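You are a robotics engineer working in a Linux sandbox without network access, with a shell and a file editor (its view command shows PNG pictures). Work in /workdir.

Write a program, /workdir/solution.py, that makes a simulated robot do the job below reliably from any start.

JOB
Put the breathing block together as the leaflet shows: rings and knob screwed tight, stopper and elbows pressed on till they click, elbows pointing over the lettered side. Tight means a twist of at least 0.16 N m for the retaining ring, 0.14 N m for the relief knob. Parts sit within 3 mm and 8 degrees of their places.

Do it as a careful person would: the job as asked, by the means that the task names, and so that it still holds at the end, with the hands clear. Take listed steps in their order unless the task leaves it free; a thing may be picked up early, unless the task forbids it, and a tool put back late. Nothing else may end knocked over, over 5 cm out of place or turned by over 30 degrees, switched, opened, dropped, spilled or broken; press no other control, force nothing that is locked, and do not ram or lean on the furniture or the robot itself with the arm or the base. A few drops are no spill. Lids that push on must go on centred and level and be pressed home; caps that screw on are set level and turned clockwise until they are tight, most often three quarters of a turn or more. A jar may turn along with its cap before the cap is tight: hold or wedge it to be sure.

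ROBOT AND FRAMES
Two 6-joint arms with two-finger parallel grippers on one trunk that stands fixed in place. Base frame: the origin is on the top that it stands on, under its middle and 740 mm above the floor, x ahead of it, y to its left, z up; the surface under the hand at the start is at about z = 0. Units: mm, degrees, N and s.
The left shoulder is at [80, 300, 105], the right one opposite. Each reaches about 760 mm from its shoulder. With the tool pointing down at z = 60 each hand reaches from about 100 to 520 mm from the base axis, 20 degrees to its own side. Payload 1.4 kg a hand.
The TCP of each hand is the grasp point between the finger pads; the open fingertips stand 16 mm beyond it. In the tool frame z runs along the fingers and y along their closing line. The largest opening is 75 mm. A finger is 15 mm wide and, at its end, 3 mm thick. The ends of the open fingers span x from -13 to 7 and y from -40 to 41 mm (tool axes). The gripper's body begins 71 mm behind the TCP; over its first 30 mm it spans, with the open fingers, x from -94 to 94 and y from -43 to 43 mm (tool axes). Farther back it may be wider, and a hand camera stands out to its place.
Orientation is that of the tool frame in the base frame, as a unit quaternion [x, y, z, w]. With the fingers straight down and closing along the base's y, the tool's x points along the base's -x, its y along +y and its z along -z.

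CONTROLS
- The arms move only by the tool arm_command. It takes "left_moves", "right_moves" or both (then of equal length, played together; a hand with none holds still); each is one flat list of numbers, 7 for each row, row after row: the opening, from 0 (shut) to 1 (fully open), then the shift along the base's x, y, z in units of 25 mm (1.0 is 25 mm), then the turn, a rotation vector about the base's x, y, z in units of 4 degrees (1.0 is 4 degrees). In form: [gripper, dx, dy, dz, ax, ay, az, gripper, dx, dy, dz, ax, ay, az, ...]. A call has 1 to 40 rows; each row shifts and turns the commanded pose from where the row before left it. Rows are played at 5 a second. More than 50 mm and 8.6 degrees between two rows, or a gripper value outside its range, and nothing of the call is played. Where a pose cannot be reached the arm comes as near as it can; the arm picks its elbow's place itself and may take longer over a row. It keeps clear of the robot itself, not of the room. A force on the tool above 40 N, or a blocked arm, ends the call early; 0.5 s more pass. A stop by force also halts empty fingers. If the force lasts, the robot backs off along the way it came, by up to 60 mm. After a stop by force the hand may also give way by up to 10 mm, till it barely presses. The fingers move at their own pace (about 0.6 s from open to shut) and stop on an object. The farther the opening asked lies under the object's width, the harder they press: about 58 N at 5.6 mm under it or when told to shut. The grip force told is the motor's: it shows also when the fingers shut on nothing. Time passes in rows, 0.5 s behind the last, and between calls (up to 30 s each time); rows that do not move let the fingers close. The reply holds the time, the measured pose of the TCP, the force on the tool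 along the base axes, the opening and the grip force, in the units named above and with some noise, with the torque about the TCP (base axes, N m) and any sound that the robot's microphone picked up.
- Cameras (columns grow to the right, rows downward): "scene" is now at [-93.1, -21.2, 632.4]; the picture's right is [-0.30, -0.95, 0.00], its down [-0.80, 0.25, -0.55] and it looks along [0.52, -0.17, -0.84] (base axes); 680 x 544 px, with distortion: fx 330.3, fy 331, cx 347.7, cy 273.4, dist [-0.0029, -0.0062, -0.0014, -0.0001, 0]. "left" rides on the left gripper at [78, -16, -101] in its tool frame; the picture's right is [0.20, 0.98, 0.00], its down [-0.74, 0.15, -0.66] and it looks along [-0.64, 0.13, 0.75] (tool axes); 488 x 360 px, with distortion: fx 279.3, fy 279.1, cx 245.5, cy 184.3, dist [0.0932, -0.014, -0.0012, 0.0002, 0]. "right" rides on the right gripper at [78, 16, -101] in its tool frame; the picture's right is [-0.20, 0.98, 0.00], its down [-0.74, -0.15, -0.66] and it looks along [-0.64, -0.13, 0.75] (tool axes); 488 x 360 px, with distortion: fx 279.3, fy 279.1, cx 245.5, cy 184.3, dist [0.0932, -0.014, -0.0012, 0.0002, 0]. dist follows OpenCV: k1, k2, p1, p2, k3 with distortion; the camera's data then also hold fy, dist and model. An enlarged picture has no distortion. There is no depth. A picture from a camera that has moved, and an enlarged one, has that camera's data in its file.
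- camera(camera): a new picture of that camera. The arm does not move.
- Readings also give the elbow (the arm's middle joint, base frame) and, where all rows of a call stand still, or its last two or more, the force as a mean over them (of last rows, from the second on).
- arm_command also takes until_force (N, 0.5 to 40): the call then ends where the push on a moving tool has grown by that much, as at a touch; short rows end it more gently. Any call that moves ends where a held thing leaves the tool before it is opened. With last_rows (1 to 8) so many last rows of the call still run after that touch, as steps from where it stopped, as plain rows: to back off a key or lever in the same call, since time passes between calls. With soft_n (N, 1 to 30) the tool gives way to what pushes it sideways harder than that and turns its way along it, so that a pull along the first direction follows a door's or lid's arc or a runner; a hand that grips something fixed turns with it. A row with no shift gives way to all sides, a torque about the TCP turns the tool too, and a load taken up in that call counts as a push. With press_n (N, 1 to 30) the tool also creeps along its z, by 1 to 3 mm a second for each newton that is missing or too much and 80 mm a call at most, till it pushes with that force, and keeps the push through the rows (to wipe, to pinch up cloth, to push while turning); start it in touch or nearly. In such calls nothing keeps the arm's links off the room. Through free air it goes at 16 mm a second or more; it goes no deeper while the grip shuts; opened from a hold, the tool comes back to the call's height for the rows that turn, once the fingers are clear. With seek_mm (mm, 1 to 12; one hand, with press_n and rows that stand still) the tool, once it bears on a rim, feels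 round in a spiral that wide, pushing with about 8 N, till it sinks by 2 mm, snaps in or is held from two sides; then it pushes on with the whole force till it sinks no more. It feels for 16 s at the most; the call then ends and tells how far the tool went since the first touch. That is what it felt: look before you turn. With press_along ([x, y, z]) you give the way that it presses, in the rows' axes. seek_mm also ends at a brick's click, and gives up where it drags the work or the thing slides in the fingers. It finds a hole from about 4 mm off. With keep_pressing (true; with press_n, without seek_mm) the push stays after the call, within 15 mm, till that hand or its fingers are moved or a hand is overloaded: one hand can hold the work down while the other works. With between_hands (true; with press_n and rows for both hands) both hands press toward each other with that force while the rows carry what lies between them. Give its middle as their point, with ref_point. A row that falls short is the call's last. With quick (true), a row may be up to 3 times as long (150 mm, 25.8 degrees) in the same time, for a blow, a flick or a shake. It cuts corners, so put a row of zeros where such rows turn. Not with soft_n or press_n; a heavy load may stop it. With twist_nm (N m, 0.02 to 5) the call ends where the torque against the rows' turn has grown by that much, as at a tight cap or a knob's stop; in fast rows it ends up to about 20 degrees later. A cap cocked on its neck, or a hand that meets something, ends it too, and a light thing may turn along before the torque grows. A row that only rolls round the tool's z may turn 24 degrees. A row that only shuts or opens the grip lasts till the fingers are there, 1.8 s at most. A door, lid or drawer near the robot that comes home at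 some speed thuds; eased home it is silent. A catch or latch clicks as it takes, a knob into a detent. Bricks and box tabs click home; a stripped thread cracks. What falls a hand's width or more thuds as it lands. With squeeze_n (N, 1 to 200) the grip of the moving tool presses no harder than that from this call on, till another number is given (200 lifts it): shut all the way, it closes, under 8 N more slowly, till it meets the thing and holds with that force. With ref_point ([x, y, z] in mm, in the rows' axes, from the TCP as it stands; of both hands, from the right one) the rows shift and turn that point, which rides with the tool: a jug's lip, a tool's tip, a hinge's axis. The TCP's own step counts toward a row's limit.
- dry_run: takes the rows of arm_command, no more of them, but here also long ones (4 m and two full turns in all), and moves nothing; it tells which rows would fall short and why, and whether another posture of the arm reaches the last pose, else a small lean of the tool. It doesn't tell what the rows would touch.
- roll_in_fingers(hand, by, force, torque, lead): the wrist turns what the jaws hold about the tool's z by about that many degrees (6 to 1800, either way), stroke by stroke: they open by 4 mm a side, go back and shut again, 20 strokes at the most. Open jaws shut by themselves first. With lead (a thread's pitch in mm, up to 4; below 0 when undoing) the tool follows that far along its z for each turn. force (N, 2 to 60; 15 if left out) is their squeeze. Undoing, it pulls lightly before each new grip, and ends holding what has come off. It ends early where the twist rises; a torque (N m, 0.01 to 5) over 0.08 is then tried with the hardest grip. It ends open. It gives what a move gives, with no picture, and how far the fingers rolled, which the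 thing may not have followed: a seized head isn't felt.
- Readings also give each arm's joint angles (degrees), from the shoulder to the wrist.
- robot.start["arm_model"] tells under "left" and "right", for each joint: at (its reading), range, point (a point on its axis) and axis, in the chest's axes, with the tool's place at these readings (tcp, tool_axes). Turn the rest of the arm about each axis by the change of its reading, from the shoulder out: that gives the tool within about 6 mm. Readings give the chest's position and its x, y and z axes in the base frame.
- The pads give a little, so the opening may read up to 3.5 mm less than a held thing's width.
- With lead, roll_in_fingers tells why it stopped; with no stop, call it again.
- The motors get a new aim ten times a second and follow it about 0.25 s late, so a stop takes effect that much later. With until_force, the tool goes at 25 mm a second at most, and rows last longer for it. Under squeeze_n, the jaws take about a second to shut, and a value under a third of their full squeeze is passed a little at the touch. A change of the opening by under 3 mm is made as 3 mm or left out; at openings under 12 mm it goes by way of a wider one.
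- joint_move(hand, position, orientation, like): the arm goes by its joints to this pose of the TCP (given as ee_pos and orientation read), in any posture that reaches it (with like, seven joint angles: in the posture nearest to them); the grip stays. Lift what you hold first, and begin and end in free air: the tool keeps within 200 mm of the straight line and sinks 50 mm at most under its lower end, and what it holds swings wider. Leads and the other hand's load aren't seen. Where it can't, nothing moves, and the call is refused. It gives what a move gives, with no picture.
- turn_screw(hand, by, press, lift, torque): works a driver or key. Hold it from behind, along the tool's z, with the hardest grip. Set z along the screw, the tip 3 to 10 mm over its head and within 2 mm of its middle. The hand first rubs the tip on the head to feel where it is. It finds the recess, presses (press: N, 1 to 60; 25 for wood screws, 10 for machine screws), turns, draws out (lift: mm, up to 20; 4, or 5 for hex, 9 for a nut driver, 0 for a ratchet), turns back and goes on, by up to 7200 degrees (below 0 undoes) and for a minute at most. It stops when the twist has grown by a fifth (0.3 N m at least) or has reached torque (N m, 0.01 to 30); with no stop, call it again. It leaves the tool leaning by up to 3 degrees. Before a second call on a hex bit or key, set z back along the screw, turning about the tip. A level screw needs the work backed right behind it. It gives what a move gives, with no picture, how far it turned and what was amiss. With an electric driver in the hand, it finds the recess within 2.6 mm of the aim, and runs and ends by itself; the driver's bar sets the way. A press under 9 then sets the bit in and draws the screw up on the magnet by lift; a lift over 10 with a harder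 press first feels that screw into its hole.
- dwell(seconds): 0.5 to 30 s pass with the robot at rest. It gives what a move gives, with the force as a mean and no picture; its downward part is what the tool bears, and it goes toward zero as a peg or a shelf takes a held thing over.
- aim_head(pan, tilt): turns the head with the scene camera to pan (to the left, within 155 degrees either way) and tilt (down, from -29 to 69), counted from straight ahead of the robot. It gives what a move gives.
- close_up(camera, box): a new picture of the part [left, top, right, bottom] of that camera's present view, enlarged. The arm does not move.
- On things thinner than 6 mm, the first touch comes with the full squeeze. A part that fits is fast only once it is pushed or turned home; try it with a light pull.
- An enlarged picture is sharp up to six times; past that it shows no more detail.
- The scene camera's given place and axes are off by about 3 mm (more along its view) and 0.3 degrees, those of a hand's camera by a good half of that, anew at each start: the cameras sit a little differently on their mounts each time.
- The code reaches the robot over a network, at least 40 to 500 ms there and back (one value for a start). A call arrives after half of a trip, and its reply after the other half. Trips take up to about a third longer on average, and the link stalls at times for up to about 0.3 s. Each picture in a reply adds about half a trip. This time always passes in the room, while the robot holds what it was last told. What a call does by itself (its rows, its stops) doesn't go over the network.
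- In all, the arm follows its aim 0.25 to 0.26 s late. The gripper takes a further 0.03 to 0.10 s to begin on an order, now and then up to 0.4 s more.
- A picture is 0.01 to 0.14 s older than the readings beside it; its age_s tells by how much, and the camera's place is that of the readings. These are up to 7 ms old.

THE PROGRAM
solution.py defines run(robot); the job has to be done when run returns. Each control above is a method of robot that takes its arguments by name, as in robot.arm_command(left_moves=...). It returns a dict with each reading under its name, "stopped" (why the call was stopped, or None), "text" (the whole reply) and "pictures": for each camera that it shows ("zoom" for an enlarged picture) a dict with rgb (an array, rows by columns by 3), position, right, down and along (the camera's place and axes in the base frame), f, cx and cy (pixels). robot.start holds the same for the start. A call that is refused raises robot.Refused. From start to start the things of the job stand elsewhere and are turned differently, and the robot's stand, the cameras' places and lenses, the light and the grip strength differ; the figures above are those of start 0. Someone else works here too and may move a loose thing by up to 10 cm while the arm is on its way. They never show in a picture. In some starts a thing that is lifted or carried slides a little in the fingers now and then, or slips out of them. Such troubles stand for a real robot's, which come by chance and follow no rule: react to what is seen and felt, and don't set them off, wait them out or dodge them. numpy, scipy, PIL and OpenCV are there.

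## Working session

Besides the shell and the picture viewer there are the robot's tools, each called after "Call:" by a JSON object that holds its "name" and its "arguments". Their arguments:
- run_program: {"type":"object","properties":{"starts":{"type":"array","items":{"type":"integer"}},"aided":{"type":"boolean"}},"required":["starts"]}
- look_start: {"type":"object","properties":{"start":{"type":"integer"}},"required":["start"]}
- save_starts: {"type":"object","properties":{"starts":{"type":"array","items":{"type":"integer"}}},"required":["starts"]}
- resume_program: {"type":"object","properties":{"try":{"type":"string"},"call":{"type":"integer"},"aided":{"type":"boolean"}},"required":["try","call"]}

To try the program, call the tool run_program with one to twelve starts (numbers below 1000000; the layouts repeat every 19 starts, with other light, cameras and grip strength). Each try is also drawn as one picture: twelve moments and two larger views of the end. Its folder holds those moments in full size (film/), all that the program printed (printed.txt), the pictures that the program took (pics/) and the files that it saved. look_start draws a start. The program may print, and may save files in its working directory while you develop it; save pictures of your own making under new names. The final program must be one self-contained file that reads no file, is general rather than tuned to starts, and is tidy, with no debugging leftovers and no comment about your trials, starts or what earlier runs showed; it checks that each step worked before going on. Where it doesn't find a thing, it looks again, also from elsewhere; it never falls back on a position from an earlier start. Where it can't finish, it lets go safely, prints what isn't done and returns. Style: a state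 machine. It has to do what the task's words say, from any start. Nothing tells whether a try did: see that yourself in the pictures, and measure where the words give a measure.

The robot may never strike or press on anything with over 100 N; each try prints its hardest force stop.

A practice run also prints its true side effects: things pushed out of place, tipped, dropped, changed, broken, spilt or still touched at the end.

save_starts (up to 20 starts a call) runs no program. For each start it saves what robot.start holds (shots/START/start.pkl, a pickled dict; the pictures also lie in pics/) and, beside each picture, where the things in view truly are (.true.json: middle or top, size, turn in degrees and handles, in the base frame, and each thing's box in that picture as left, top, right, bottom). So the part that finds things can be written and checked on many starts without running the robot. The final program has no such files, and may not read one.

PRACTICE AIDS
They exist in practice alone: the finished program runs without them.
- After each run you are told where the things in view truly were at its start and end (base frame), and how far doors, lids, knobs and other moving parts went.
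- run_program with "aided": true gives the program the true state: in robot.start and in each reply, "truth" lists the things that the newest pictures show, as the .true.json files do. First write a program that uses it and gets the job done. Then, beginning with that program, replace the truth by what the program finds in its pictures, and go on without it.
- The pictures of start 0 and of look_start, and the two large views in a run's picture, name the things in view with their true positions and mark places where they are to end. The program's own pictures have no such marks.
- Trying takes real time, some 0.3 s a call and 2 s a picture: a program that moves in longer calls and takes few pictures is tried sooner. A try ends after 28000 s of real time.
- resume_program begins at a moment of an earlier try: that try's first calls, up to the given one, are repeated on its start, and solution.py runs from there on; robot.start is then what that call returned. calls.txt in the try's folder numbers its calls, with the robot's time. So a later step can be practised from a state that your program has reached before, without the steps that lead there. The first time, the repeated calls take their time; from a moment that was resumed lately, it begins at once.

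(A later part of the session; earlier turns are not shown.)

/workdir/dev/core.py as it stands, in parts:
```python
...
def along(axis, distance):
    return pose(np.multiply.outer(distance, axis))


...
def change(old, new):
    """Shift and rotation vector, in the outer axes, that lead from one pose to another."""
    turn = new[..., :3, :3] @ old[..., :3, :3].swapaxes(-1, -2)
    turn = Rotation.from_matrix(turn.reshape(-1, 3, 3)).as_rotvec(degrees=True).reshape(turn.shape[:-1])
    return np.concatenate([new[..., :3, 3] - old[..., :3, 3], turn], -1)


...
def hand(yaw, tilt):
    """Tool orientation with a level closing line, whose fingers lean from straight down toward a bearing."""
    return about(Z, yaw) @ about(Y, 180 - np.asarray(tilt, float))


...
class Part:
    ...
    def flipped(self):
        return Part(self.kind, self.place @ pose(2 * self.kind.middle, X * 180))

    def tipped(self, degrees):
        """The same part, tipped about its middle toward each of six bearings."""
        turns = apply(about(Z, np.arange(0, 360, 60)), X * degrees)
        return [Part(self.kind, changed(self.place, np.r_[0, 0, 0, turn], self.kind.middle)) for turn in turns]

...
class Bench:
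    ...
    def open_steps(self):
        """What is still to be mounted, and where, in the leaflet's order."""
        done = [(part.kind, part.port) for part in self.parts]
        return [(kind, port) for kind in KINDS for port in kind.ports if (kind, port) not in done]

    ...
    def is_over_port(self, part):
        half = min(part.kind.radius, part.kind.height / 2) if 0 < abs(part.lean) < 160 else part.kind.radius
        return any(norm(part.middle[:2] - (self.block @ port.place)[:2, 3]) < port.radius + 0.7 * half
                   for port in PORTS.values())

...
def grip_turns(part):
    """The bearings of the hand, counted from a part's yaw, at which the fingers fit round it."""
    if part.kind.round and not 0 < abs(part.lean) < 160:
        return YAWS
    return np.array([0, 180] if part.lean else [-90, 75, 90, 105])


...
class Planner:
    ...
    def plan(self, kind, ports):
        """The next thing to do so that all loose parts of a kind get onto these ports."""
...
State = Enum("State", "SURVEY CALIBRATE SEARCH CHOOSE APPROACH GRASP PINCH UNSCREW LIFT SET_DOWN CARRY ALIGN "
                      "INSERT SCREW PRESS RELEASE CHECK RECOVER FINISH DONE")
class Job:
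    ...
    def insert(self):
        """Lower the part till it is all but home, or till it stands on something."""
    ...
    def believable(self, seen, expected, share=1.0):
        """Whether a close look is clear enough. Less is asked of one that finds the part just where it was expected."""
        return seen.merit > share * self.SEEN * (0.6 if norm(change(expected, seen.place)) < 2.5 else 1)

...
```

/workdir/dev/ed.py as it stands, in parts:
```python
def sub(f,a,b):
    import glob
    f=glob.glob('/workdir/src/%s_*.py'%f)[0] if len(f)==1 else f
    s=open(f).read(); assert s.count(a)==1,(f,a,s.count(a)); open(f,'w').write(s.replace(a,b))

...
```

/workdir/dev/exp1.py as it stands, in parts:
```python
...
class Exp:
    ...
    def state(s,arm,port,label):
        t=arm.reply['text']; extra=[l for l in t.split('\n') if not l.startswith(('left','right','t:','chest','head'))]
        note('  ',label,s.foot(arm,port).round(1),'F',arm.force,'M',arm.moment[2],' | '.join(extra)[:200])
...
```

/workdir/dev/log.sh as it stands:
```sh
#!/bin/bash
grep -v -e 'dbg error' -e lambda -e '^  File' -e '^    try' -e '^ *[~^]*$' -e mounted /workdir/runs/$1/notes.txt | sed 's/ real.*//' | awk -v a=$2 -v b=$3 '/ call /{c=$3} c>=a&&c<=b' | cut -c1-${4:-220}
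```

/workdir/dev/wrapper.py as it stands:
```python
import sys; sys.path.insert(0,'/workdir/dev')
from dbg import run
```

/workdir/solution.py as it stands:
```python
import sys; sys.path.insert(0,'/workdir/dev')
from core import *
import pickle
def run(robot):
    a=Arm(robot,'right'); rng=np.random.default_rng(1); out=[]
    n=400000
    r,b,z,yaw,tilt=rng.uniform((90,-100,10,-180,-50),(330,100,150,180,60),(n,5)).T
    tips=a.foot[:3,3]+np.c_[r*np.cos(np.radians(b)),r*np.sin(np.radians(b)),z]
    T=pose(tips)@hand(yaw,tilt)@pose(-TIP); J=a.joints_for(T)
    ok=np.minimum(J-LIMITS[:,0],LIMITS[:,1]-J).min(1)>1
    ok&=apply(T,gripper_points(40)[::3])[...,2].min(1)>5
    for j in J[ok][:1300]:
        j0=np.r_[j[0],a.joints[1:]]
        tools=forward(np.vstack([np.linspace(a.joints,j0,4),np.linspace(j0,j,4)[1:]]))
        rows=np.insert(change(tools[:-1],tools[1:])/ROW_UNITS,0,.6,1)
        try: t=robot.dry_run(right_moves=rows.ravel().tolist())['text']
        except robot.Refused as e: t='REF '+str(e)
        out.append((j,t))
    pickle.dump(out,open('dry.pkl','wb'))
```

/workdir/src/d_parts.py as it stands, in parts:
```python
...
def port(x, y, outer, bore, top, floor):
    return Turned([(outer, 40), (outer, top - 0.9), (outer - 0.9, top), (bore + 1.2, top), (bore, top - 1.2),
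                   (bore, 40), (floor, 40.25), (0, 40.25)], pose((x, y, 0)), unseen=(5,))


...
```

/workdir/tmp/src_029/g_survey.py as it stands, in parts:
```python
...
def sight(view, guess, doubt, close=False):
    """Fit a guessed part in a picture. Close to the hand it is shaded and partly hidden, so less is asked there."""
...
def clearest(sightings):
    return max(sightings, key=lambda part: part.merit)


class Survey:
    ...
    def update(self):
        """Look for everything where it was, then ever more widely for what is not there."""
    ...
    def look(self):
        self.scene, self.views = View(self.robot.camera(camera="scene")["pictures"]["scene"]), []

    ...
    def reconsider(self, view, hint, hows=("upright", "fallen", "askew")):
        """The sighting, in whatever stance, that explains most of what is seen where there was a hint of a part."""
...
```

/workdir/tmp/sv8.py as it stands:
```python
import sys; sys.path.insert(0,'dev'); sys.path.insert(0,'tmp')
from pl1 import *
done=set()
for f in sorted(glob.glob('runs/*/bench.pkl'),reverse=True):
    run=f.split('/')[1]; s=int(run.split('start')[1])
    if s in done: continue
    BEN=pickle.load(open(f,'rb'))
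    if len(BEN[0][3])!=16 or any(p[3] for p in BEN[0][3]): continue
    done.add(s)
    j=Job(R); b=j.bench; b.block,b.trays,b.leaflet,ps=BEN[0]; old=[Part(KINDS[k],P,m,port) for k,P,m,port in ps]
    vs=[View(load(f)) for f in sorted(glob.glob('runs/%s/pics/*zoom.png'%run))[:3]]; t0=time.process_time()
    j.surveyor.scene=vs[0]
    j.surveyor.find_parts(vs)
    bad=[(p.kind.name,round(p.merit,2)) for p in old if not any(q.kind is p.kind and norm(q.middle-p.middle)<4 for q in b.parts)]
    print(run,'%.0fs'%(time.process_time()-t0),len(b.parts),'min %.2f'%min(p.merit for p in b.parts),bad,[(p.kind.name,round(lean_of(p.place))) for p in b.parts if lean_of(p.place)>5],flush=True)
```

```bash
cd /workdir && cat > tmp/e31.py <<'EOF'
import sys; sys.path.insert(0,'dev')
from ed import sub, between
sub('a','''    """A step did not go as it should."""
''','''    """A step did not go as it should."""


TROUBLES = (Setback, ArithmeticError, LookupError, ValueError, cv2.error)      # all that a step can be begun anew after
''')
sub('i','''            except Setback as setback:
                print(f"{state.name}: {setback}")''','''            except TROUBLES as trouble:
                print(f"{state.name}: {trouble}")''')
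sub('i','''        if self.setbacks > self.SETBACKS_A_STEP:
            return State.FINISH
        self.surveyor.update()''','''        self.surveyor.update()''')
sub('i','''        if not steps:
            return State.FINISH
        kind = steps[0][0]''','''        if not steps or self.setbacks > self.SETBACKS_A_STEP:
            return State.FINISH
        kind = steps[0][0]''')
sub('i','''        with suppress(Setback):
            if self.arm and self.arm.opening == 0:''','''        with suppress(*TROUBLES):
            if self.arm and self.arm.opening == 0:''')
sub('i','''        seen = sight(self.arm.look(covers, part.middle, part.kind.size + 2 * doubt[0] + 6), part, doubt, close=True)
        if not self.believable(seen, part.place) or norm(change(part.place, seen.place)[3:]) > 25:
            seen = self.surveyor.reconsider(self.arm.look(covers, part.middle, 100), part)
            seen.hidden = True
''','''        view = self.arm.look(covers, part.middle, part.kind.size + 2 * doubt[0] + 6)
        seen = self.surveyor.inspect(view, part, doubt)
        unclear = not self.believable(seen, part.place)
        if unclear:
            seen = self.surveyor.reconsider(self.arm.look(covers, part.middle, 100), part)
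        if unclear or norm(change(part.place, seen.place)[3:]) > 25 or self.plan.turn not in grip_turns(seen):
            seen.hidden = True
''')
sub('g','''    SURE, PRESUMED, DOUBTFUL, FAINT = 0.78, 0.7, 0.6, 0.4       # merits of a sighting''',
'''    SURE, PRESUMED, LIKELY, DOUBTFUL = 0.78, 0.77, 0.69, 0.6    # merits of a sighting''')
sub('g','seen.merit > self.FAINT else','seen.merit > self.LIKELY else')
sub('g','self.PRESUMED - 0.01 if how == "askew"','self.LIKELY if how == "askew"')
sub('g','''                          for rise, slack in ((0, 0.5), (7, 1.5), (kind.entry - kind.rest, 3))]
''','''                          for rise, slack in ((0, 0.5), (7, 1.5), (kind.entry - kind.rest, 3))]
                cocked = Part(kind, along(Z, kind.entry - kind.rest - 3) @ seat).tipped(20)
                found += [sight(view, guess, (3, 3, 3, 7, 7)) for guess in cocked]
''')
sub('g','''    def leads(self, kinds):''','''    def inspect(self, view, part, doubt):
        """Fit a part close to the hand. If it fits poorly, try it upside down too, and cocked if it is over a port."""
        seen = sight(view, part, doubt, close=True)
        if seen.merit > self.SURE:
            return seen
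        guesses = [seen.flipped()] * (not part.kind.either_way_up) + seen.tipped(20) * self.bench.is_over_port(part)
        other = clearest([seen, *(sight(view, guess, (5, 5, 5, 7, 7), close=True) for guess in guesses)])
        return other if other.merit > 1.3 * seen.merit else seen

    def leads(self, kinds):''')
sub('g','''        return part.merit + 0.3 * stirred - 0.15 * sum(
            part.kind is wrong.kind and norm(change(part.place, wrong.place)) < 10 for wrong in self.mistakes)''',
'''        in_hand = any(kind is part.kind for kind, _ in self.bench.open_steps())
        errors = sum(part.kind is wrong.kind and norm(change(part.place, wrong.place)) < 10 for wrong in self.mistakes)
        return part.merit + 0.3 * (stirred and in_hand) - 0.15 * errors''')
EOF
python3 tmp/e31.py && sed -i 's/in_hand/unfinished/g' src/g_survey.py && ./build.sh && cat dev/dbg.py | head -120; cat tmp/pl1.out | cut -c1-260 | tail -n +10
```

```text
from core import *
import core, pickle, time, traceback, os, resource
from tools import draw, mont
np.set_printoptions(precision=2,suppress=True,linewidth=200)
N=[0]; BEN=[]; J=[None]; T0=time.time(); ST=['']
def fmt(x):
    if isinstance(x,np.ndarray): return '['+' '.join('%.1f'%v for v in x.ravel())+']'
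    return '%.2f'%x if isinstance(x,(float,np.floating)) else str(x)
def note(*a): open('notes.txt','a').write(' '.join(map(fmt,a))+'\n')
def shot(view,shape,place,label,extra=None):
    os.makedirs('ov',exist_ok=True); N[0]+=1
    im=draw(view.picture['rgb'],view.outline(shape,place,1.5)[1],k=1); cv2.putText(im,'%d %s'%(N[0],label),(4,350),0,.5,(0,0,255)); cv2.imwrite('ov/%03d.jpg'%N[0],im)
    pic=dict(view.picture); pic['rgb']=cv2.imencode('.jpg',pic['rgb'],[1,97])[1]
    pickle.dump((pic,view.place,view.covers,place,label,extra),open('ov/%03d.pkl'%N[0],'wb')); return '#%d'%N[0]
_sight=core.sight; LAST=[]
def sight2(view,guess,*a,**k):
    p=_sight(view,guess,*a,**k)
    if guess.port: note('  mounted',guess.kind.name,p.merit,change(guess.place,p.place))
    if ST[0] not in ('survey','search'): LAST.append((view,guess.place,p))
    return p
core.sight=sight2
_loc=View.locate; LB=[]
def loc(self,shape,guess,*a,**k):
    f=_loc(self,shape,guess,*a,**k)
    if getattr(shape,'pieces',[0])[0] is BLOCK: LB[:]=[(self,guess,f,shape)]
    return f
View.locate=loc
def after(cls,name,post,pre=None):
    f=getattr(cls,name)
    def g(self,*a,**k):
        if pre: pre(self,*a,**k)
        r=None
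        try: r=f(self,*a,**k); return r
        finally:
            try: post and post(self,r,*a,**k)
            except Exception: note('dbg error',traceback.format_exc())
    setattr(cls,name,g)
CALLS=[0]
for st in State:
    n=st.name.lower()
    if hasattr(Job,n):
        def pre(self,n=n): ST[0]=n; J[0]=self; note(n.upper(),'call',CALLS[0],'t',max(a.reply['t'] for a in self.arms),'real',int(time.time()-T0),'cpu',int(time.process_time()),'mb',resource.getrusage(0).ru_maxrss//1024)
        after(Job,n,None,pre)
def p_part(self,r,*a):
    v,g,p=LAST[0]; note('  part',p.merit,change(g,p.place),shot(v,p.kind.shape,p.place,p.kind.name+' part',g)); LAST.clear()
after(Job,'see_part',p_part,lambda s,*a:LAST.clear())
after(Survey,'reconsider',lambda s,r,v,h,*a:note('  recon',r.kind.name,h.merit,r.merit,r.middle,r.lean,shot(v,r.kind.shape,r.place,r.kind.name+' recon')))
def p_held(self,r):
    if not LAST: return
    v,g,p=LAST[0]; H=v.covers[0].place@self.held; note('  held',' '.join('%.2f'%x[2].merit for x in LAST),change(g,H),'w',self.arm.width,shot(v,p.kind.shape,H,p.kind.name+' held',g)); LAST.clear()
after(Job,'see_held',p_held,lambda s:LAST.clear())
def p_block(self,r,**k):
    v,g,f,sh=LB[0]; P=PORTS[self.plan.port].place@along(Z,55); note('  block',f.score,change(g@P,f.place@P),'foot',self.foot() if self.held is not None else '',shot(v,sh,f.place,'block',(g,sh)))
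after(Job,'see_block',p_block)
def p_check(self,r):
    if not LAST: return
    v,g,p=LAST[0]; note('  check',p.kind.name,p.merit,change(g,p.place),shot(v,p.kind.shape,p.place,p.kind.name+' check',g)); LAST.clear()
after(Job,'check',p_check,lambda s:LAST.clear())
def p_play(self,r,aims,**k):
    j=J[0]
    for l in self.reply['text'].split('\n'):
        if 'short' in l or 'reach' in l: note('>> TEXT',l[:300])
    if ST[0] in ('insert','screw','press','align','unscrew') and j.held is not None: note('   ',j.foot(),'F',self.force,'M',self.moment[2],'spin',int(j.spin),'w',self.width,r or '',self.reply.get('heard') or '')
    elif ST[0] in ('grasp','set_down') or r or self.reply.get('heard') or norm(change(self.goal,self.tool)[:3])>4: note('    miss',change(self.goal,self.tool)[:3],'z',apply(self.tool,TIP)[2],'F',self.force,'w',self.width,r or '',self.reply.get('heard') or '')
after(Arm,'play',p_play)
after(Arm,'calibrate',lambda s,r,x:note('  cal',s.side,r,s.errors if len(x)>3 else ''))
def p_update(self,r):
    b=self.bench; BEN.append((b.block,b.trays,b.leaflet,[(KINDS.index(p.kind),p.place,p.merit,p.port) for p in b.parts])); pickle.dump(BEN,open('bench.pkl','wb'))
    if b.block is not None: note('  block',b.block[:2,3],yaw_of(b.block),len(b.trays),b.leaflet is not None,'views',len(self.views),'weak',[(p.kind.name,round(p.merit,2),round(p.lean),p.port) for p in b.parts if p.merit<.78 or p.lean],'lack',[k.name for k in b.lacking()])
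after(Survey,'update',p_update)
def p_plan(self,r,*a):
    if r and r.arm: note('  PLAN',r.part.kind.name,r.arm.side,'cost',r.cost,'at',r.part.middle,'turn',r.turn,'tilt',r.tilt,r.port,'lean',r.part.lean,*(('PINCH',r.opening) if r.opening else ()),*((r.stand.middle,r.stand.lean) if r.stand is not None else ()))
after(Job,'best_plan',p_plan)
class Count:
    def __init__(s,r): s._r=r
    def __getattr__(s,n):
        a=getattr(s._r,n)
        if n in ('arm_command','camera','close_up','aim_head','dwell','joint_move'): CALLS[0]+=1
        return a
def run(robot):
    try: core.run(Count(robot))
    except Exception: note(traceback.format_exc()); raise SystemExit(1)
core.print=lambda *a:note('>>',*a)
9 4s seat>R12:1 seat>L15:1 disc>R12:1 disc>L15:1 dome>R15:1 dome>L15:1 ring>R10:4 ring>L15:5 popp>L10:2 spri>L10:3 knob>R7:3 sens>R10:1 sens>L12:1 elbo>L15:2 elbo>R10:3 stop>R2:2
10 16s seat>R12:1 seat>L17:1 disc>R10:0 disc>L17:1 dome>R12:1 dome>R15:1 ring>R7:3 ring>L17:6 popp>R25:2 spri>L37:7 knob>R7:3 sens>L10:1 sens>R10:1 elbo~R7:8 elbo>R10:1 elbo~L17:10 elbo>R20:2 stop_R5:38 stop~R50:11 stop>R7:1
11 3s seat>R12:1 seat>L17:2 disc>R12:1 disc>L17:1 dome>R12:1 dome>L17:1 ring>R5:4 ring>L17:6 popp>L25:3 spri>L25:3 knob>R10:3 sens>L12:1 sens>R10:1 elbo>L12:1 elbo>R15:2 stop>R7:1
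12 4s seat>R10:1 seat>L10:1 disc>R7:1 disc>L12:2 dome>R10:1 dome>L15:2 ring>R5:3 ring>L10:5 popp>L17:2 spri>L15:2 knob>R10:3 sens>L12:1 sens>R10:1 elbo>R10:2 elbo>L15:4 stop>R7:1
```

```bash
cd /workdir && nproc && (timeout 575 python3 tmp/sv8.py > tmp/sv8.out 2>&1; cat tmp/sv8.out | cut -c1-200); cat tmp/pl1.out | cut -c1-300 | tail -n +14
```

```text
2
029_start75 28s 16 min 0.82 [] []
029_start74 17s 16 min 0.95 [] []
029_start72 68s 16 min 0.68 [] []
029_start71 103s 16 min 0.73 [] [('flow sensor', 90)]
029_start70 114s 16 min 0.70 [] [('relief poppet', 98), ('flow sensor', 90)]
029_start69 61s 16 min 0.65 [] []
029_start68 17s 16 min 0.89 [] []
029_start54 23s 16 min 0.66 [] [('port stopper', 52)]
028_start36 16s 16 min 0.86 [] []
028_start33 21s 16 min 0.88 [] [('flow sensor', 90)]
028_start31 17s 16 min 0.80 [] []
028_start30 27s 16 min 0.91 [] []
028_start26 17s 16 min 0.93 [] []
028_start24 19s 16 min 0.78 [] [('flow sensor', 90)]
13 14s seat>L10:1 seat>R10:2 disc>R10:1 disc>L15:2 dome>R12:1 dome>L12:1 ring>R2:3 ring>L7:4 popp_L22:48 popp~R50:17 popp>R7:1 spri>L12:1 knob>R7:5 sens>L12:1 sens~R47:17 sens>R12:1 elbo>L7:3 elbo~R10:8 elbo>R15:2 stop>R12:1
14 17s seat>R10:1 seat>R7:1 disc>R10:0 disc>R17:3 dome>R10:1 dome>R12:1 ring>R7:3 ring>R12:4 popp>R15:1 spri>R30:4 knob>R7:3 sens>R10:2 sens~L50:17 sens>R10:1 elbo>R12:3 elbo~R12:8 elbo>R10:2 stop>R12:2
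15 7s seat>R10:1 seat>R10:1 disc>R10:0 disc>R10:1 dome>R10:1 dome>R12:1 ring>R5:3 ring>R7:3 popp>R15:4 spri>R20:5 knob>R-5:5 sens>R10:1 sens>R7:1 elbo>R15:4 elbo>R20:6 stop>R10:1
16 13s seat>R7:2 seat>L17:2 disc>R7:1 disc>R10:1 dome>R10:1 dome>R12:1 ring>R7:3 ring>R15:4 popp>R12:1 spri>R20:2 knob>R7:3 sens>R5:1 sens>L20:5 elbo>R32:6 elbo~R12:8 elbo>R7:2 stop~R0:11 stop>R7:1
17 9s seat>L10:1 seat>R17:2 disc>L12:1 disc>R17:5 dome>L10:1 dome>R20:2 ring>L5:3 ring>R20:7 popp>L15:2 spri>L15:1 knob>R20:6 sens>R10:2 sens>L25:3 elbo>L10:2 elbo~R10:9 elbo>R12:2 stop>R12:1
18 7s seat>R10:1 seat>L15:2 disc>R10:1 disc>L17:1 dome>R12:1 dome>L17:1 ring>R15:5 ring>R22:8 popp>R27:4 spri>R35:8 knob>R10:3 sens>R10:1 sens>L10:2 elbo>L17:2 elbo>R10:3 stop>R10:1
```

```bash
cd /workdir && cp dev/wrapper.py solution.py && rm -rf tmp/src_031 && cp -r src tmp/src_031 && df -h . | tail -1
```

```text
/dev/vda        252G  9.8G   72G  13% /
```

Call:
{"name": "run_program", "arguments": {"starts": [95,96,97,98,105,108,109,110,111,113]}}

```text
start 95: the program ran to its end; ended at 1912 s after 773 calls; force stops 0; side effects: none; picture: runs/031_start95/film.png
truly, at the start (base frame, mm): breathing block middle [303.0, -230.0, 31.0], turned -180.0 degrees; valve seat middle [411.0, -41.0, 29.0], turned -40.0 degrees; valve disc middle [357.0, 151.0, 14.0], turned 49.0 degrees; valve dome middle [337.0, -43.0, 27.0], turned -77.0 degrees; flow sensor middle [364.0, 98.0, 22.0], turned -33.0 degrees; valve seat middle [360.0, -423.0, 29.0], turned -172.0 degrees; valve disc middle [498.0, -481.0, 14.0], turned -149.0 degrees; valve dome middle [424.0, -426.0, 27.0], turned -89.0 degrees; flow sensor middle [371.0, -599.0, 22.0], turned 115.0 degrees; relief poppet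 middle [451.0, 105.0, 16.0], turned 177.0 degrees; relief spring middle [247.0, 112.0, 23.0], turned -146.0 degrees; retaining ring middle [319.0, 40.0, 16.0], turned -77.0 degrees; hose elbow middle [302.0, 115.0, 27.0], turned -77.0 degrees; retaining ring middle [375.0, -506.0, 16.0], turned -2.0 degrees; hose elbow middle [429.0, -580.0, 27.0], turned 121.0 degrees; relief knob middle [513.0, -418.0, 24.0], turned -24.0 degrees
truly, at the end (base frame, mm): breathing block middle [303.0, -230.0, 31.0], turned 180.0 degrees; valve seat middle [384.0, -261.0, 61.0], turned -100.0 degrees; valve disc middle [385.0, -261.0, 72.0], turned -58.0 degrees; valve dome middle [384.0, -261.0, 69.0], turned -115.0 degrees; valve seat middle [302.0, -260.0, 61.0], turned -142.0 degrees; valve disc middle [303.0, -261.0, 72.0], turned -131.0 degrees; valve dome middle [302.0, -260.0, 69.0], turned -58.0 degrees; flow sensor middle [303.0, -188.0, 54.0], turned -153.0 degrees; retaining ring middle [385.0, -260.0, 55.0], turned -60.0 degrees; hose elbow middle [385.0, -178.0, 59.0], turned -180.0 degrees; retaining ring middle [303.0, -260.0, 55.0], turned 125.0 degrees; hose elbow middle [303.0, -178.0, 59.0], turned 180.0 degrees; relief knob middle [221.0, -260.0, 66.0], turned -105.0 degrees; port stopper middle [221.0, -188.0, 52.0], turned -176.0 degrees

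start 96: the simulator could not run this start; take another

start 97: the simulator could not run this start; take another

start 98: the program ran to its end; ended at 1952 s after 834 calls; force stops 0; side effects: none; picture: runs/031_start98/film.png
truly, at the start (base frame, mm): breathing block middle [404.0, -125.0, 31.0], turned -153.0 degrees; valve seat middle [191.0, 2.0, 29.0], turned -57.0 degrees; valve disc middle [295.0, 167.0, 14.0], turned 68.0 degrees; valve dome middle [281.0, 28.0, 27.0], turned -38.0 degrees; flow sensor middle [212.0, 231.0, 22.0], turned 118.0 degrees; valve seat middle [488.0, -360.0, 29.0], turned -56.0 degrees; valve disc middle [683.0, -332.0, 14.0], turned -3.0 degrees; valve dome middle [551.0, -317.0, 27.0], turned -56.0 degrees; flow sensor middle [553.0, -437.0, 22.0], turned 116.0 degrees; relief poppet middle [233.0, 189.0, 24.0], turned 67.0 degrees; relief spring middle [266.0, 127.0, 23.0], turned 84.0 degrees; retaining ring middle [195.0, 102.0, 16.0], turned -142.0 degrees; hose elbow middle [146.0, 190.0, 27.0], turned -143.0 degrees; retaining ring middle [615.0, -377.0, 16.0], turned -135.0 degrees; hose elbow middle [634.0, -481.0, 27.0], turned 65.0 degrees; relief knob middle [609.0, -285.0, 24.0], turned 8.0 degrees
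truly, at the end (base frame, mm): breathing block middle [404.0, -126.0, 31.0], turned -153.0 degrees; valve seat middle [418.0, -152.0, 61.0], turned -30.0 degrees; valve disc middle [418.0, -153.0, 72.0], turned 50.0 degrees; valve dome middle [418.0, -152.0, 68.0], turned -63.0 degrees; valve seat middle [491.0, -115.0, 61.0], turned -40.0 degrees; valve disc middle [490.0, -114.0, 72.0], turned 4.0 degrees; valve dome middle [490.0, -115.0, 69.0], turned -28.0 degrees; retaining ring middle [418.0, -152.0, 55.0], turned -60.0 degrees; hose elbow middle [454.0, -42.0, 59.0], turned -152.0 degrees; retaining ring middle [491.0, -115.0, 55.0], turned -87.0 degrees; hose elbow middle [381.0, -78.0, 59.0], turned -153.0 degrees; relief knob middle [345.0, -189.0, 66.0], turned 105.0 degrees; port stopper middle [312.0, -125.0, 52.0], turned 23.0 degrees

start 105: the simulator could not run this start; take another

start 108: the simulator could not run this start; take another

start 109: the program ran to its end; ended at 1972 s after 792 calls; force stops 0; side effects: none; picture: runs/031_start109/film.png
truly, at the start (base frame, mm): breathing block middle [318.0, -202.0, 31.0], turned 130.0 degrees; valve seat middle [238.0, 28.0, 29.0], turned -7.0 degrees; valve disc middle [235.0, 83.0, 14.0], turned -90.0 degrees; valve dome middle [311.0, -21.0, 27.0], turned 149.0 degrees; flow sensor middle [462.0, 154.0, 8.0], turned -90.0 degrees; valve seat middle [239.0, -428.0, 29.0], turned -92.0 degrees; valve disc middle [236.0, -508.0, 14.0], turned -92.0 degrees; valve dome middle [315.0, -431.0, 27.0], turned -92.0 degrees; flow sensor middle [232.0, -606.0, 22.0], turned -97.0 degrees; relief poppet middle [417.0, 1.0, 24.0], turned 11.0 degrees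; relief spring middle [381.0, 176.0, 23.0], turned 95.0 degrees; retaining ring middle [313.0, 87.0, 16.0], turned -90.0 degrees; hose elbow middle [248.0, 140.0, 27.0], turned 172.0 degrees; retaining ring middle [318.0, -506.0, 16.0], turned -4.0 degrees; hose elbow middle [288.0, -600.0, 27.0], turned -124.0 degrees; relief knob middle [392.0, -442.0, 24.0], turned -92.0 degrees
truly, at the end (base frame, mm): breathing block middle [318.0, -203.0, 31.0], turned 131.0 degrees; valve seat middle [295.0, -222.0, 61.0], turned -16.0 degrees; valve disc middle [296.0, -222.0, 72.0], turned -49.0 degrees; valve dome middle [295.0, -222.0, 69.0], turned 100.0 degrees; valve seat middle [348.0, -284.0, 61.0], turned -61.0 degrees; valve disc middle [347.0, -284.0, 72.0], turned -30.0 degrees; valve dome middle [348.0, -284.0, 69.0], turned -34.0 degrees; flow sensor middle [349.0, -176.0, 54.0], turned -6.0 degrees; relief poppet middle [241.0, -160.0, 56.0], turned 12.0 degrees; retaining ring middle [348.0, -284.0, 55.0], turned -84.0 degrees; hose elbow middle [357.0, -168.0, 59.0], turned 131.0 degrees; retaining ring middle [295.0, -222.0, 55.0], turned 158.0 degrees; hose elbow middle [411.0, -230.0, 59.0], turned 131.0 degrees; relief knob middle [241.0, -160.0, 66.0], turned 55.0 degrees; port stopper middle [296.0, -113.0, 52.0], turned 113.0 degrees

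start 110: the simulator could not run this start; take another

start 111: the program ran to its end; ended at 1831 s after 828 calls; force stops 0; side effects: none; picture: runs/031_start111/film.png
truly, at the start (base frame, mm): breathing block middle [247.0, -217.0, 31.0], turned -92.0 degrees; valve seat middle [310.0, 189.0, 29.0], turned -32.0 degrees; valve disc middle [269.0, 21.0, 14.0], turned 23.0 degrees; valve dome middle [339.0, 3.0, 27.0], turned 34.0 degrees; flow sensor middle [433.0, 149.0, 22.0], turned -61.0 degrees; valve seat middle [146.0, -417.0, 29.0], turned -102.0 degrees; valve disc middle [129.0, -495.0, 14.0], turned -102.0 degrees; flow sensor middle [134.0, -587.0, 22.0], turned 110.0 degrees; relief poppet middle [400.0, -47.0, 24.0], turned -12.0 degrees; relief spring middle [394.0, 81.0, 23.0], turned -13.0 degrees; retaining ring middle [324.0, 90.0, 16.0], turned 62.0 degrees; hose elbow middle [384.0, 173.0, 27.0], turned -45.0 degrees; retaining ring middle [204.0, -516.0, 16.0], turned -102.0 degrees; hose elbow middle [232.0, -586.0, 27.0], turned 72.0 degrees; breathing block leaflet middle [529.0, -255.0, 133.0], turned -102.0 degrees; block valve tray middle [338.0, 87.0, 7.0], turned -109.0 degrees
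truly, at the end (base frame, mm): breathing block middle [246.0, -217.0, 31.0], turned -92.0 degrees; valve seat middle [279.0, -136.0, 61.0], turned -76.0 degrees; valve disc middle [277.0, -217.0, 72.0], turned -18.0 degrees; valve dome middle [280.0, -135.0, 69.0], turned 23.0 degrees; valve seat middle [276.0, -218.0, 61.0], turned -83.0 degrees; valve disc middle [279.0, -136.0, 72.0], turned 36.0 degrees; valve dome middle [277.0, -218.0, 69.0], turned -6.0 degrees; relief poppet middle [274.0, -299.0, 56.0], turned -55.0 degrees; retaining ring middle [276.0, -218.0, 55.0], turned 113.0 degrees; hose elbow middle [197.0, -133.0, 59.0], turned -91.0 degrees; retaining ring middle [279.0, -136.0, 55.0], turned 45.0 degrees; hose elbow middle [194.0, -215.0, 59.0], turned -92.0 degrees; relief knob middle [273.0, -300.0, 66.0], turned 87.0 degrees; port stopper middle [201.0, -297.0, 52.0], turned 38.0 degrees

start 113: the simulator could not run this start; take another
```

```bash
cd /workdir && ls -d runs/031* && for d in runs/031*; do echo $d $(ls $d | tr '\n' ' '); done; python3 dev/summ.py 031 | cut -c1-220; free -m
```

```text
runs/031_start105
runs/031_start108
runs/031_start109
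runs/031_start110
runs/031_start111
runs/031_start113
runs/031_start95
runs/031_start96
runs/031_start97
runs/031_start98
runs/031_start105 bench.pkl notes.txt ov pics printed.txt solution.py
runs/031_start108 bench.pkl notes.txt ov pics printed.txt solution.py
runs/031_start109 bench.pkl calls.txt film film.png notes.txt ov pics printed.txt solution.py
runs/031_start110 bench.pkl notes.txt ov pics printed.txt solution.py
runs/031_start111 bench.pkl calls.txt film film.png notes.txt ov pics printed.txt solution.py
runs/031_start113 bench.pkl notes.txt ov pics printed.txt solution.py
runs/031_start95 bench.pkl calls.txt film film.png notes.txt ov pics printed.txt solution.py
runs/031_start96 bench.pkl notes.txt ov pics printed.txt solution.py
runs/031_start97 bench.pkl notes.txt ov pics printed.txt solution.py
runs/031_start98 bench.pkl calls.txt film film.png notes.txt ov pics printed.txt solution.py
031_start105 CHECK call 400 t 819.90 real 1425 cpu 75 mb 408 
   seat>R10:1 seat>L15:1 disc>R10:0 disc>L17:1 dome>R12:1 dome>R15:1 [block 0.25 #68] ring>R7:3 (0.76,1087) ring>L20:6 (0.77,1092)
031_start108 APPROACH call 429 t 768.00 real 5640 cpu 588 mb 403 
   seat>L10:1 seat>R10:2 disc>R10:1 disc>L12:2 dome>R12:1 dome>L12:1 ring>R5:3 (0.66,1086) ring>L5:4 (0.56,1104) popp~L32:52 popp~L7:43
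031_start109 FINISH call 792 t 1968.00 real 6770 cpu 515 mb 554 
   seat>R10:1 seat>R5:1 disc>R7:0 [held 0.54 #28] disc>R5:3 dome>R10:0 [part 0.04 #49 d11] <!181 APPROACH: valve dome is not where it was> dome>R10:1 dome>R10:1 [held 0.53 #63] [held 0.53 #65] [held 0.53 #66] ring>R5:3 (
031_start110 LIFT call 422 t 756.10 real 1305 cpu 63 mb 411 
   seat>R7:1 <!59 LIFT: stopped in row 7 (right hand): held thing left tool; commanded pose is now measured one> seat>R7:1 seat>R10:1 disc>R10:0 disc>R7:0 dome>R10:1 dome>R10:1 ring>R2:3 (0.98,1085) ring>R7:3 (0.89,1085)
031_start111 FINISH call 828 t 1829.50 real 6757 cpu 665 mb 580 
   seat>R10:2 seat>L15:2 [block 0.56 #23 d4] disc>R10:1 disc>R10:1 dome>R10:1 dome>R15:1 ring>R5:3 (0.68,1130) ring>R15:4 (0.77,1090) popp>R12:1 spri>R20:2 knob>R7:4 (0.55,1176) sens>R10:1 sens>R32:6 [part 1.22 #163 d11]
031_start113 APPROACH call 452 t 824.70 real 5634 cpu 588 mb 407 
   seat>R12:1 seat>L15:2 disc>R12:1 disc>L17:1 dome>R12:1 dome>L17:1 ring>R15:5 (0.53,1091) ring>R22:8 (0.70,1091) popp>R27:4 spri>L40:8
031_start95 FINISH call 773 t 1909.60 real 6859 cpu 753 mb 561 
   seat>R10:1 [part 0.08 #11] <!53 APPROACH: valve seat is not where it was> seat>R10:1 seat>R15:1 disc>R12:1 disc>R27:5 dome>R10:0 dome~R57:12 [part 0.36 #89 d16] <!225 APPROACH: valve dome is not where it was> dome>R10
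031_start96 CHECK call 419 t 837.20 real 3016 cpu 232 mb 427 
   seat>R7:1 seat>L12:1 disc>R10:1 disc>R7:1 dome>R7:1 dome>L15:2 ring>R7:3 (0.95,1090) ring>R17:5 [part 0.04 #82 d14] <!325 APPROACH: retaining ring is not where it was> ring>L12:6 (0.98,1085)
031_start97 CHECK call 421 t 853.30 real 3038 cpu 222 mb 411 
   seat>R10:1 seat>L17:2 disc>R10:1 disc>L17:4 [part 0.85 #34 d10] dome>R12:1 dome>L17:2 [block 0.34 #59 d4] ring>R7:3 (0.61,1084) <!316 TEXT right hand out of reach, approached as far as arm can: row 1 (row 1: arm can't
031_start98 FINISH call 834 t 1949.60 real 6704 cpu 488 mb 579 
   seat>R17:1 seat>R7:3 disc>R17:5 disc>R42:10 dome>R12:1 dome>R20:2 ring>R2:6 (0.57,1130) ring>R27:8 (0.68,1130) popp>R25:5 spri>R12:2 knob>R25:6 (0.61,1091) <!565 TEXT right hand out of reach, approached as far as arm 
               total        used        free      shared  buff/cache   available
Mem:            3984         412        3304          13         540        3572
Swap:              0           0           0
```

```bash
cd /workdir && grep -h "^[A-Z]* call" runs/031_start98/notes.txt | awk '{if($NF!=p)print $1,$3,$7,$9,$NF; p=$NF}' | head -60 | paste - - - ; python3 dev/summ.py 031 q | cut -c1-1500
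```

```text
SURVEY 0 0 0 98	CALIBRATE 10 147 28 260	SURVEY 23 178 30 335
SURVEY 44 217 33 363	CHOOSE 186 481 44 369	CHOOSE 219 549 47 380
CHOOSE 251 612 50 401	CHOOSE 458 5765 460 402	GRASP 463 5775 461 403
CHOOSE 492 5832 463 434	CHOOSE 575 6185 466 467	CHOOSE 613 6247 469 498
CHOOSE 647 6308 471 518	CHOOSE 692 6413 475 529	CHOOSE 722 6467 479 548
CHOOSE 768 6590 483 559	CHOOSE 834 6704 488 579	
031_start105 CHECK call 400 t 819.90 real 1425 cpu 75 mb 408 
   seat>R10:1 seat>L15:1 disc>R10:0 disc>L17:1 dome>R12:1 dome>R15:1 ring>R7:3 (0.76,1087) ring>L20:6 (0.77,1092)
031_start108 APPROACH call 429 t 768.00 real 5640 cpu 588 mb 403 
   seat>L10:1 seat>R10:2 disc>R10:1 disc>L12:2 dome>R12:1 dome>L12:1 ring>R5:3 (0.66,1086) ring>L5:4 (0.56,1104) popp~L32:52 popp~L7:43
031_start109 FINISH call 792 t 1968.00 real 6770 cpu 515 mb 554 
   seat>R10:1 seat>R5:1 disc>R7:0 disc>R5:3 dome>R10:0 <!181 APPROACH: valve dome is not where it was> dome>R10:1 dome>R10:1 ring>R5:3 (0.78,1093) ring>R10:4 (0.62,1104) popp>R15:1 spri>R30:4 knob>R7:3 (0.60,1092) sens>R10:2 sens~L50:16 sens>R10:1 elbo>R12:3 elbo~R12:8 elbo>R10:1 stop>R10:2 <!792 The breathing block is put together.>
031_start110 LIFT call 422 t 756.10 real 1305 cpu 63 mb 411 
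   seat>R7:1 <!59 LIFT: stopped in row 7 (right hand): held thing left tool; commanded pose is now measured one> seat>R7:1 seat>R10:1 disc>R10:0 disc>R7:0 dome>R10:1 dome>R10:1 ring>R2:3 (0.98,1085) ring>R7:3 (0.89,1085) popp>R12:3
031_start111 FINISH call 828 t 1829.50 real 6757 cpu 665 mb 580 
   seat>R10:2 seat>L15:2 disc>R10:1 disc>R10:1 dome>R10:1 dome>R15:1 ring>R5:3 (0.68,1130) ring>R15:4 (0.77,1090) popp>R12:1 spri>R20:2 knob>R7:4 (0.55,1176) sens>R10:1 sens>R32:6 elbo>R35:6 <!633 ALIGN: hose elbow has turned in fingers> elbo>R7:2 elbo~R12:9 elbo>R7:3 stop~R2:12 stop>R7:2 <!828 The breathing block is put together.>
031_start113 APPROACH call 452 t 824.70 real 5634 cpu 588 mb 407 
   seat>R12:1 seat>L15:2 disc>R12:1 disc>L17:1 dome>R12:1 dome>L17:1 ring>R15:5 (0.53,1091) ring>R22:8 (0.70,1091) popp>R27:4 spri>L40:8
031_start95 FINISH call 773 t 1909.60 real 6859 cpu 753 mb 561 
   seat>R10:1 <!53 APPROACH: valve seat is not where it was> seat>R10:1 seat>R15:1 disc>R12:1 disc>R27:5 dome>R10:0 dome~R57:12 <!225 APPROACH: valve dome is not where it was> dome>R10:1 ring>R7:3 (1.46,1120) ring>R10:4 (0.67,1089) popp>R27:4 spri>R10:4 knob>R-7:7 (0.52,1178) sens>R17:2 sens>R12:2 elbo>R17:4 elbo>R15:4 stop>R17:2 <!746 Lifting to try again: port stopper stands 7 mm high.> <!773 The breathing block is put together.>
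031_start96 CHECK call 419 t 837.20 real 3016 cpu 232 mb 427 
   seat>R7:1 seat>L12:1 disc>R10:1 disc>R7:1 dome>R7:1 dome>L15:2 ring>R7:3 (0.95,1090) ring>R17:5 <!325 APPROACH: retaining ring is not where it was> ring>L12:6 (0.98,1085)
031_start97 CHECK call 421 t 853.30 real 3038 cpu 222 mb 411 
   seat>R10:1 seat>L17:2 disc>R10:1 disc>L17:4 dome>R12:1 dome>L17:2 ring>R7:3 (0.61,1084) <!316 TEXT right hand out of reach, approached as far as arm can: row 1 (row 1: arm can't take that pose from this posture; s> ring>L20:7 (0.69,1134)
031_start98 FINISH call 834 t 1949.60 real 6704 cpu 488 mb 579 
   seat>R17:1 seat>R7:3 disc>R17:5 disc>R42:10 dome>R12:1 dome>R20:2 ring>R2:6 (0.57,1130) ring>R27:8 (0.68,1130) popp>R25:5 spri>R12:2 knob>R25:6 (0.61,1091) <!565 TEXT right hand out of reach, approached as far as arm can: row 1 (row 1: arm can't take that pose from this posture; s> sens>R20:2 sens>L20:2 elbo>R35:9 elbo~L-10:11 elbo>L25:3 stop~R52:11 stop>R7:1 <!834 The breathing block is put together.>
```

```bash
cd /workdir && dev/log.sh 031_start97 312 322 330 | tail -22; echo; dev/log.sh 031_start98 560 570 330 | tail -16
```

```text
RELEASE call 316 t 555.70
>> TEXT right hand out of reach, approached as far as the arm can: row 1 (row 1: the arm can't take that pose from this posture; short by 0.0 mm and 4.0 degrees)
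CHECK call 318 t 560.20
  block 0.43 [0.9 -1.2 -0.3 0.1 0.0 -0.0] foot  #76
>> The retaining ring is on the INSP valve port.
  check retaining ring 1.10 [-0.4 -0.4 0.5 -0.3 -0.1 -0.0] #77
SURVEY call 320 t 560.20
  block [359.2 -96.6] 139.12 2 True views 3 weak [] lack []

RELEASE call 565 t 1459.10
>> TEXT right hand out of reach, approached as far as the arm can: row 1 (row 1: the arm can't take that pose from this posture; short by 0.0 mm and 4.0 degrees)
CHECK call 567 t 1463.70
  block 0.37 [1.0 -1.3 0.1 -0.1 -0.1 0.0] foot  #120
>> The relief knob is on the relief port.
  check relief knob 1.13 [-0.3 -0.0 0.9 -0.0 -0.1 -0.0] #121
SURVEY call 569 t 1463.70
    miss [3.0 -2.8 4.1] z 183.07 F [3.0 1.2 -1.2] w 52.40  
  block [413.7 -127.3] -153.25 2 True views 3 weak [] lack []
```

```bash
cd /workdir && grep -n -B22 -A3 "reads 1.46" runs/031_start95/notes.txt | cut -c1-200; echo; dev/log.sh 031_start95 180 232 250 | grep -v miss | tail -42
```

```text
335-    [1.9 0.5 48.6] F [1.7 0.0 7.4] M 0.07 spin 189 w 53.80  
336-    [2.0 0.8 47.6] F [-0.5 0.7 1.0] M -0.01 spin 119 w 65.80  
337-    [2.1 1.2 48.4] F [0.6 1.0 -0.3] M -0.04 spin 119 w 65.80  
338-    [1.0 0.3 48.4] F [3.9 1.3 0.6] M -0.02 spin 329 w 53.80  
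339-    [-0.5 1.2 47.3] F [-3.8 0.6 2.8] M 0.06 spin 329 w 53.80  
340-    [0.6 2.1 46.8] F [0.2 -0.4 6.9] M 0.04 spin 259 w 53.80  
341-    [1.4 2.4 46.6] F [2.2 1.2 6.9] M 0.05 spin 189 w 53.80  
342-    [1.4 2.6 46.7] F [-1.9 0.9 3.0] M 0.05 spin 139 w 53.80  
343-    [1.7 2.3 46.4] F [-0.6 -0.2 5.9] M 0.07 spin 129 w 53.80  
344-    [2.6 2.2 45.8] F [-0.9 -1.1 -0.2] M -0.01 spin 119 w 65.80  
345-    [3.2 0.6 46.8] F [3.5 -0.8 -0.2] M -0.02 spin 119 w 65.80  
346-    [3.9 0.7 47.0] F [2.0 0.0 -0.1] M -0.01 spin 329 w 65.80  
347-    [3.1 0.5 46.6] F [-2.1 -1.2 -0.8] M -0.03 spin 329 w 65.80  
348-    [0.6 -0.3 47.5] F [-2.6 -0.8 -1.6] M -0.03 spin 329 w 65.80  
349-    [0.7 -0.1 47.4] F [-1.7 -0.6 -0.7] M -0.03 spin 329 w 53.80  
350-    [0.2 -0.3 46.8] F [-0.6 0.8 6.7] M 0.07 spin 329 w 53.80  
351-    [-0.1 -0.1 46.5] F [-3.9 -2.9 6.8] M 0.05 spin 319 w 53.80  
352-    [-0.2 0.5 46.2] F [-4.4 -0.8 2.7] M 0.10 spin 309 w 53.80  
353-    [-0.2 1.0 46.2] F [-1.1 -0.2 3.8] M 0.04 spin 299 w 53.80  
354-    [0.3 1.4 46.1] F [-0.1 -0.2 2.8] M 0.04 spin 289 w 53.80  
355-    [0.3 1.5 46.1] F [-1.4 0.7 1.4] M 0.10 spin 279 w 53.80  
356-    [0.2 2.5 45.9] F [-2.7 0.7 3.9] M 1.46 spin 269 w 53.80  
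357:>> The retaining ring reads 1.46 N m after 1120 degrees.
358-RELEASE call 337 t 1079.30 real 5615 cpu 722 mb 419
359-CHECK call 339 t 1100.80 real 5682 cpu 722 mb 419
360-  block 0.35 [0.8 -1.5 -0.1 -0.2 -0.2 0.1] foot  #117

  block 0.37 [-0.0 -1.2 0.1 -0.0 -0.1 0.1] foot [-0.1 -1.7 89.4] #74
  held 0.93 0.56 0.93 0.93 [-0.0 -0.0 0.0 -0.1 0.1 -0.0] w 36.00 #75
ALIGN call 206 t 524.00
    [0.2 -0.1 74.0] F [2.1 1.1 1.8] M 0.03 spin 210 w 36.00  
  held 1.06 1.05 1.06 1.06 [-0.0 -0.0 0.0 0.0 -0.1 0.0] w 36.00 #76
  block 0.40 [-0.4 0.5 0.1 -0.1 -0.0 0.0] foot [-0.1 0.4 73.8] #77
    [0.5 0.7 68.8] F [2.4 0.3 0.7] M -0.01 spin 210 w 36.00  
  held 1.09 0.62 1.09 1.09 [-0.0 0.0 0.0 0.0 0.0 -0.0] w 36.00 #78
  block 0.39 [0.0 -0.2 0.1 -0.0 0.1 -0.1] foot [0.6 0.5 68.8] #79
INSERT call 212 t 529.10
    [-0.3 -0.3 63.1] F [0.7 -0.2 1.0] M -0.01 spin 210 w 36.00  
    [-0.3 -0.5 57.0] F [-0.1 -0.1 1.2] M 0.04 spin 210 w 36.00  
    [0.2 -0.6 51.2] F [0.6 0.3 1.2] M 0.01 spin 210 w 36.00  
RELEASE call 215 t 535.70
CHECK call 217 t 539.50
  block 0.40 [1.0 0.1 0.2 -0.0 -0.1 0.0] foot  #80
>> The valve dome is on the EXP valve port.
  check valve dome 1.14 [-0.1 0.8 -0.7 -0.1 -0.3 -0.0] #81
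SURVEY call 219 t 539.50
  recon valve dome 0.45 0.70 [280.4 -247.3 103.6] 0.00 #82
  recon valve dome 0.41 0.62 [280.6 -247.4 103.5] 0.00 #83
  recon valve dome 0.54 0.74 [338.1 -44.9 26.5] 0.00 #84
  recon valve dome 1.00 0.13 [402.4 -384.3 33.4] 54.37 #85
  recon valve dome 1.00 0.89 [285.4 -250.3 97.1] 123.95 #86
  recon valve dome 1.00 0.18 [372.2 -379.5 33.5] 54.21 #87
  block [304.7 -231.3] -179.86 2 True views 3 weak [('valve dome', 0.45, 99, None)] lack []
CHOOSE call 225 t 549.10
  PLAN valve dome right cost 11.90 at [270.1 -244.3 84.8] turn 180 tilt 57.50 None lean 98.67 [220.0 -380.0 18.5] 0.00
APPROACH call 225 t 549.10
  recon valve dome 0.45 0.39 [277.0 -237.4 79.2] 0.00 #88
  part 0.36 [3.7 -3.0 -15.8 2.5 7.8 0.8] #89
>> APPROACH: the valve dome is not where it was
RECOVER call 229 t 590.70
SURVEY call 230 t 599.90
  recon valve dome 0.47 0.65 [338.1 -44.9 26.5] 0.00 #90
  recon valve dome 0.39 0.64 [280.5 -247.3 103.5] 0.00 #91
  recon valve dome 0.54 0.75 [338.0 -44.9 26.5] 0.00 #92
  recon valve dome 1.00 0.13 [395.3 -384.8 33.4] 54.65 #93
  recon valve dome 1.00 0.91 [285.4 -250.3 97.1] 123.96 #94
  recon valve dome 1.00 0.16 [86.4 -713.6 25.5] 50.02 #95
  recon valve dome 1.00 0.16 [370.6 -381.9 33.5] 59.89 #96
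  block [304.7 -231.3] -179.87 2 True views 4 weak [('valve dome', 0.75, 0, None)] lack []
```

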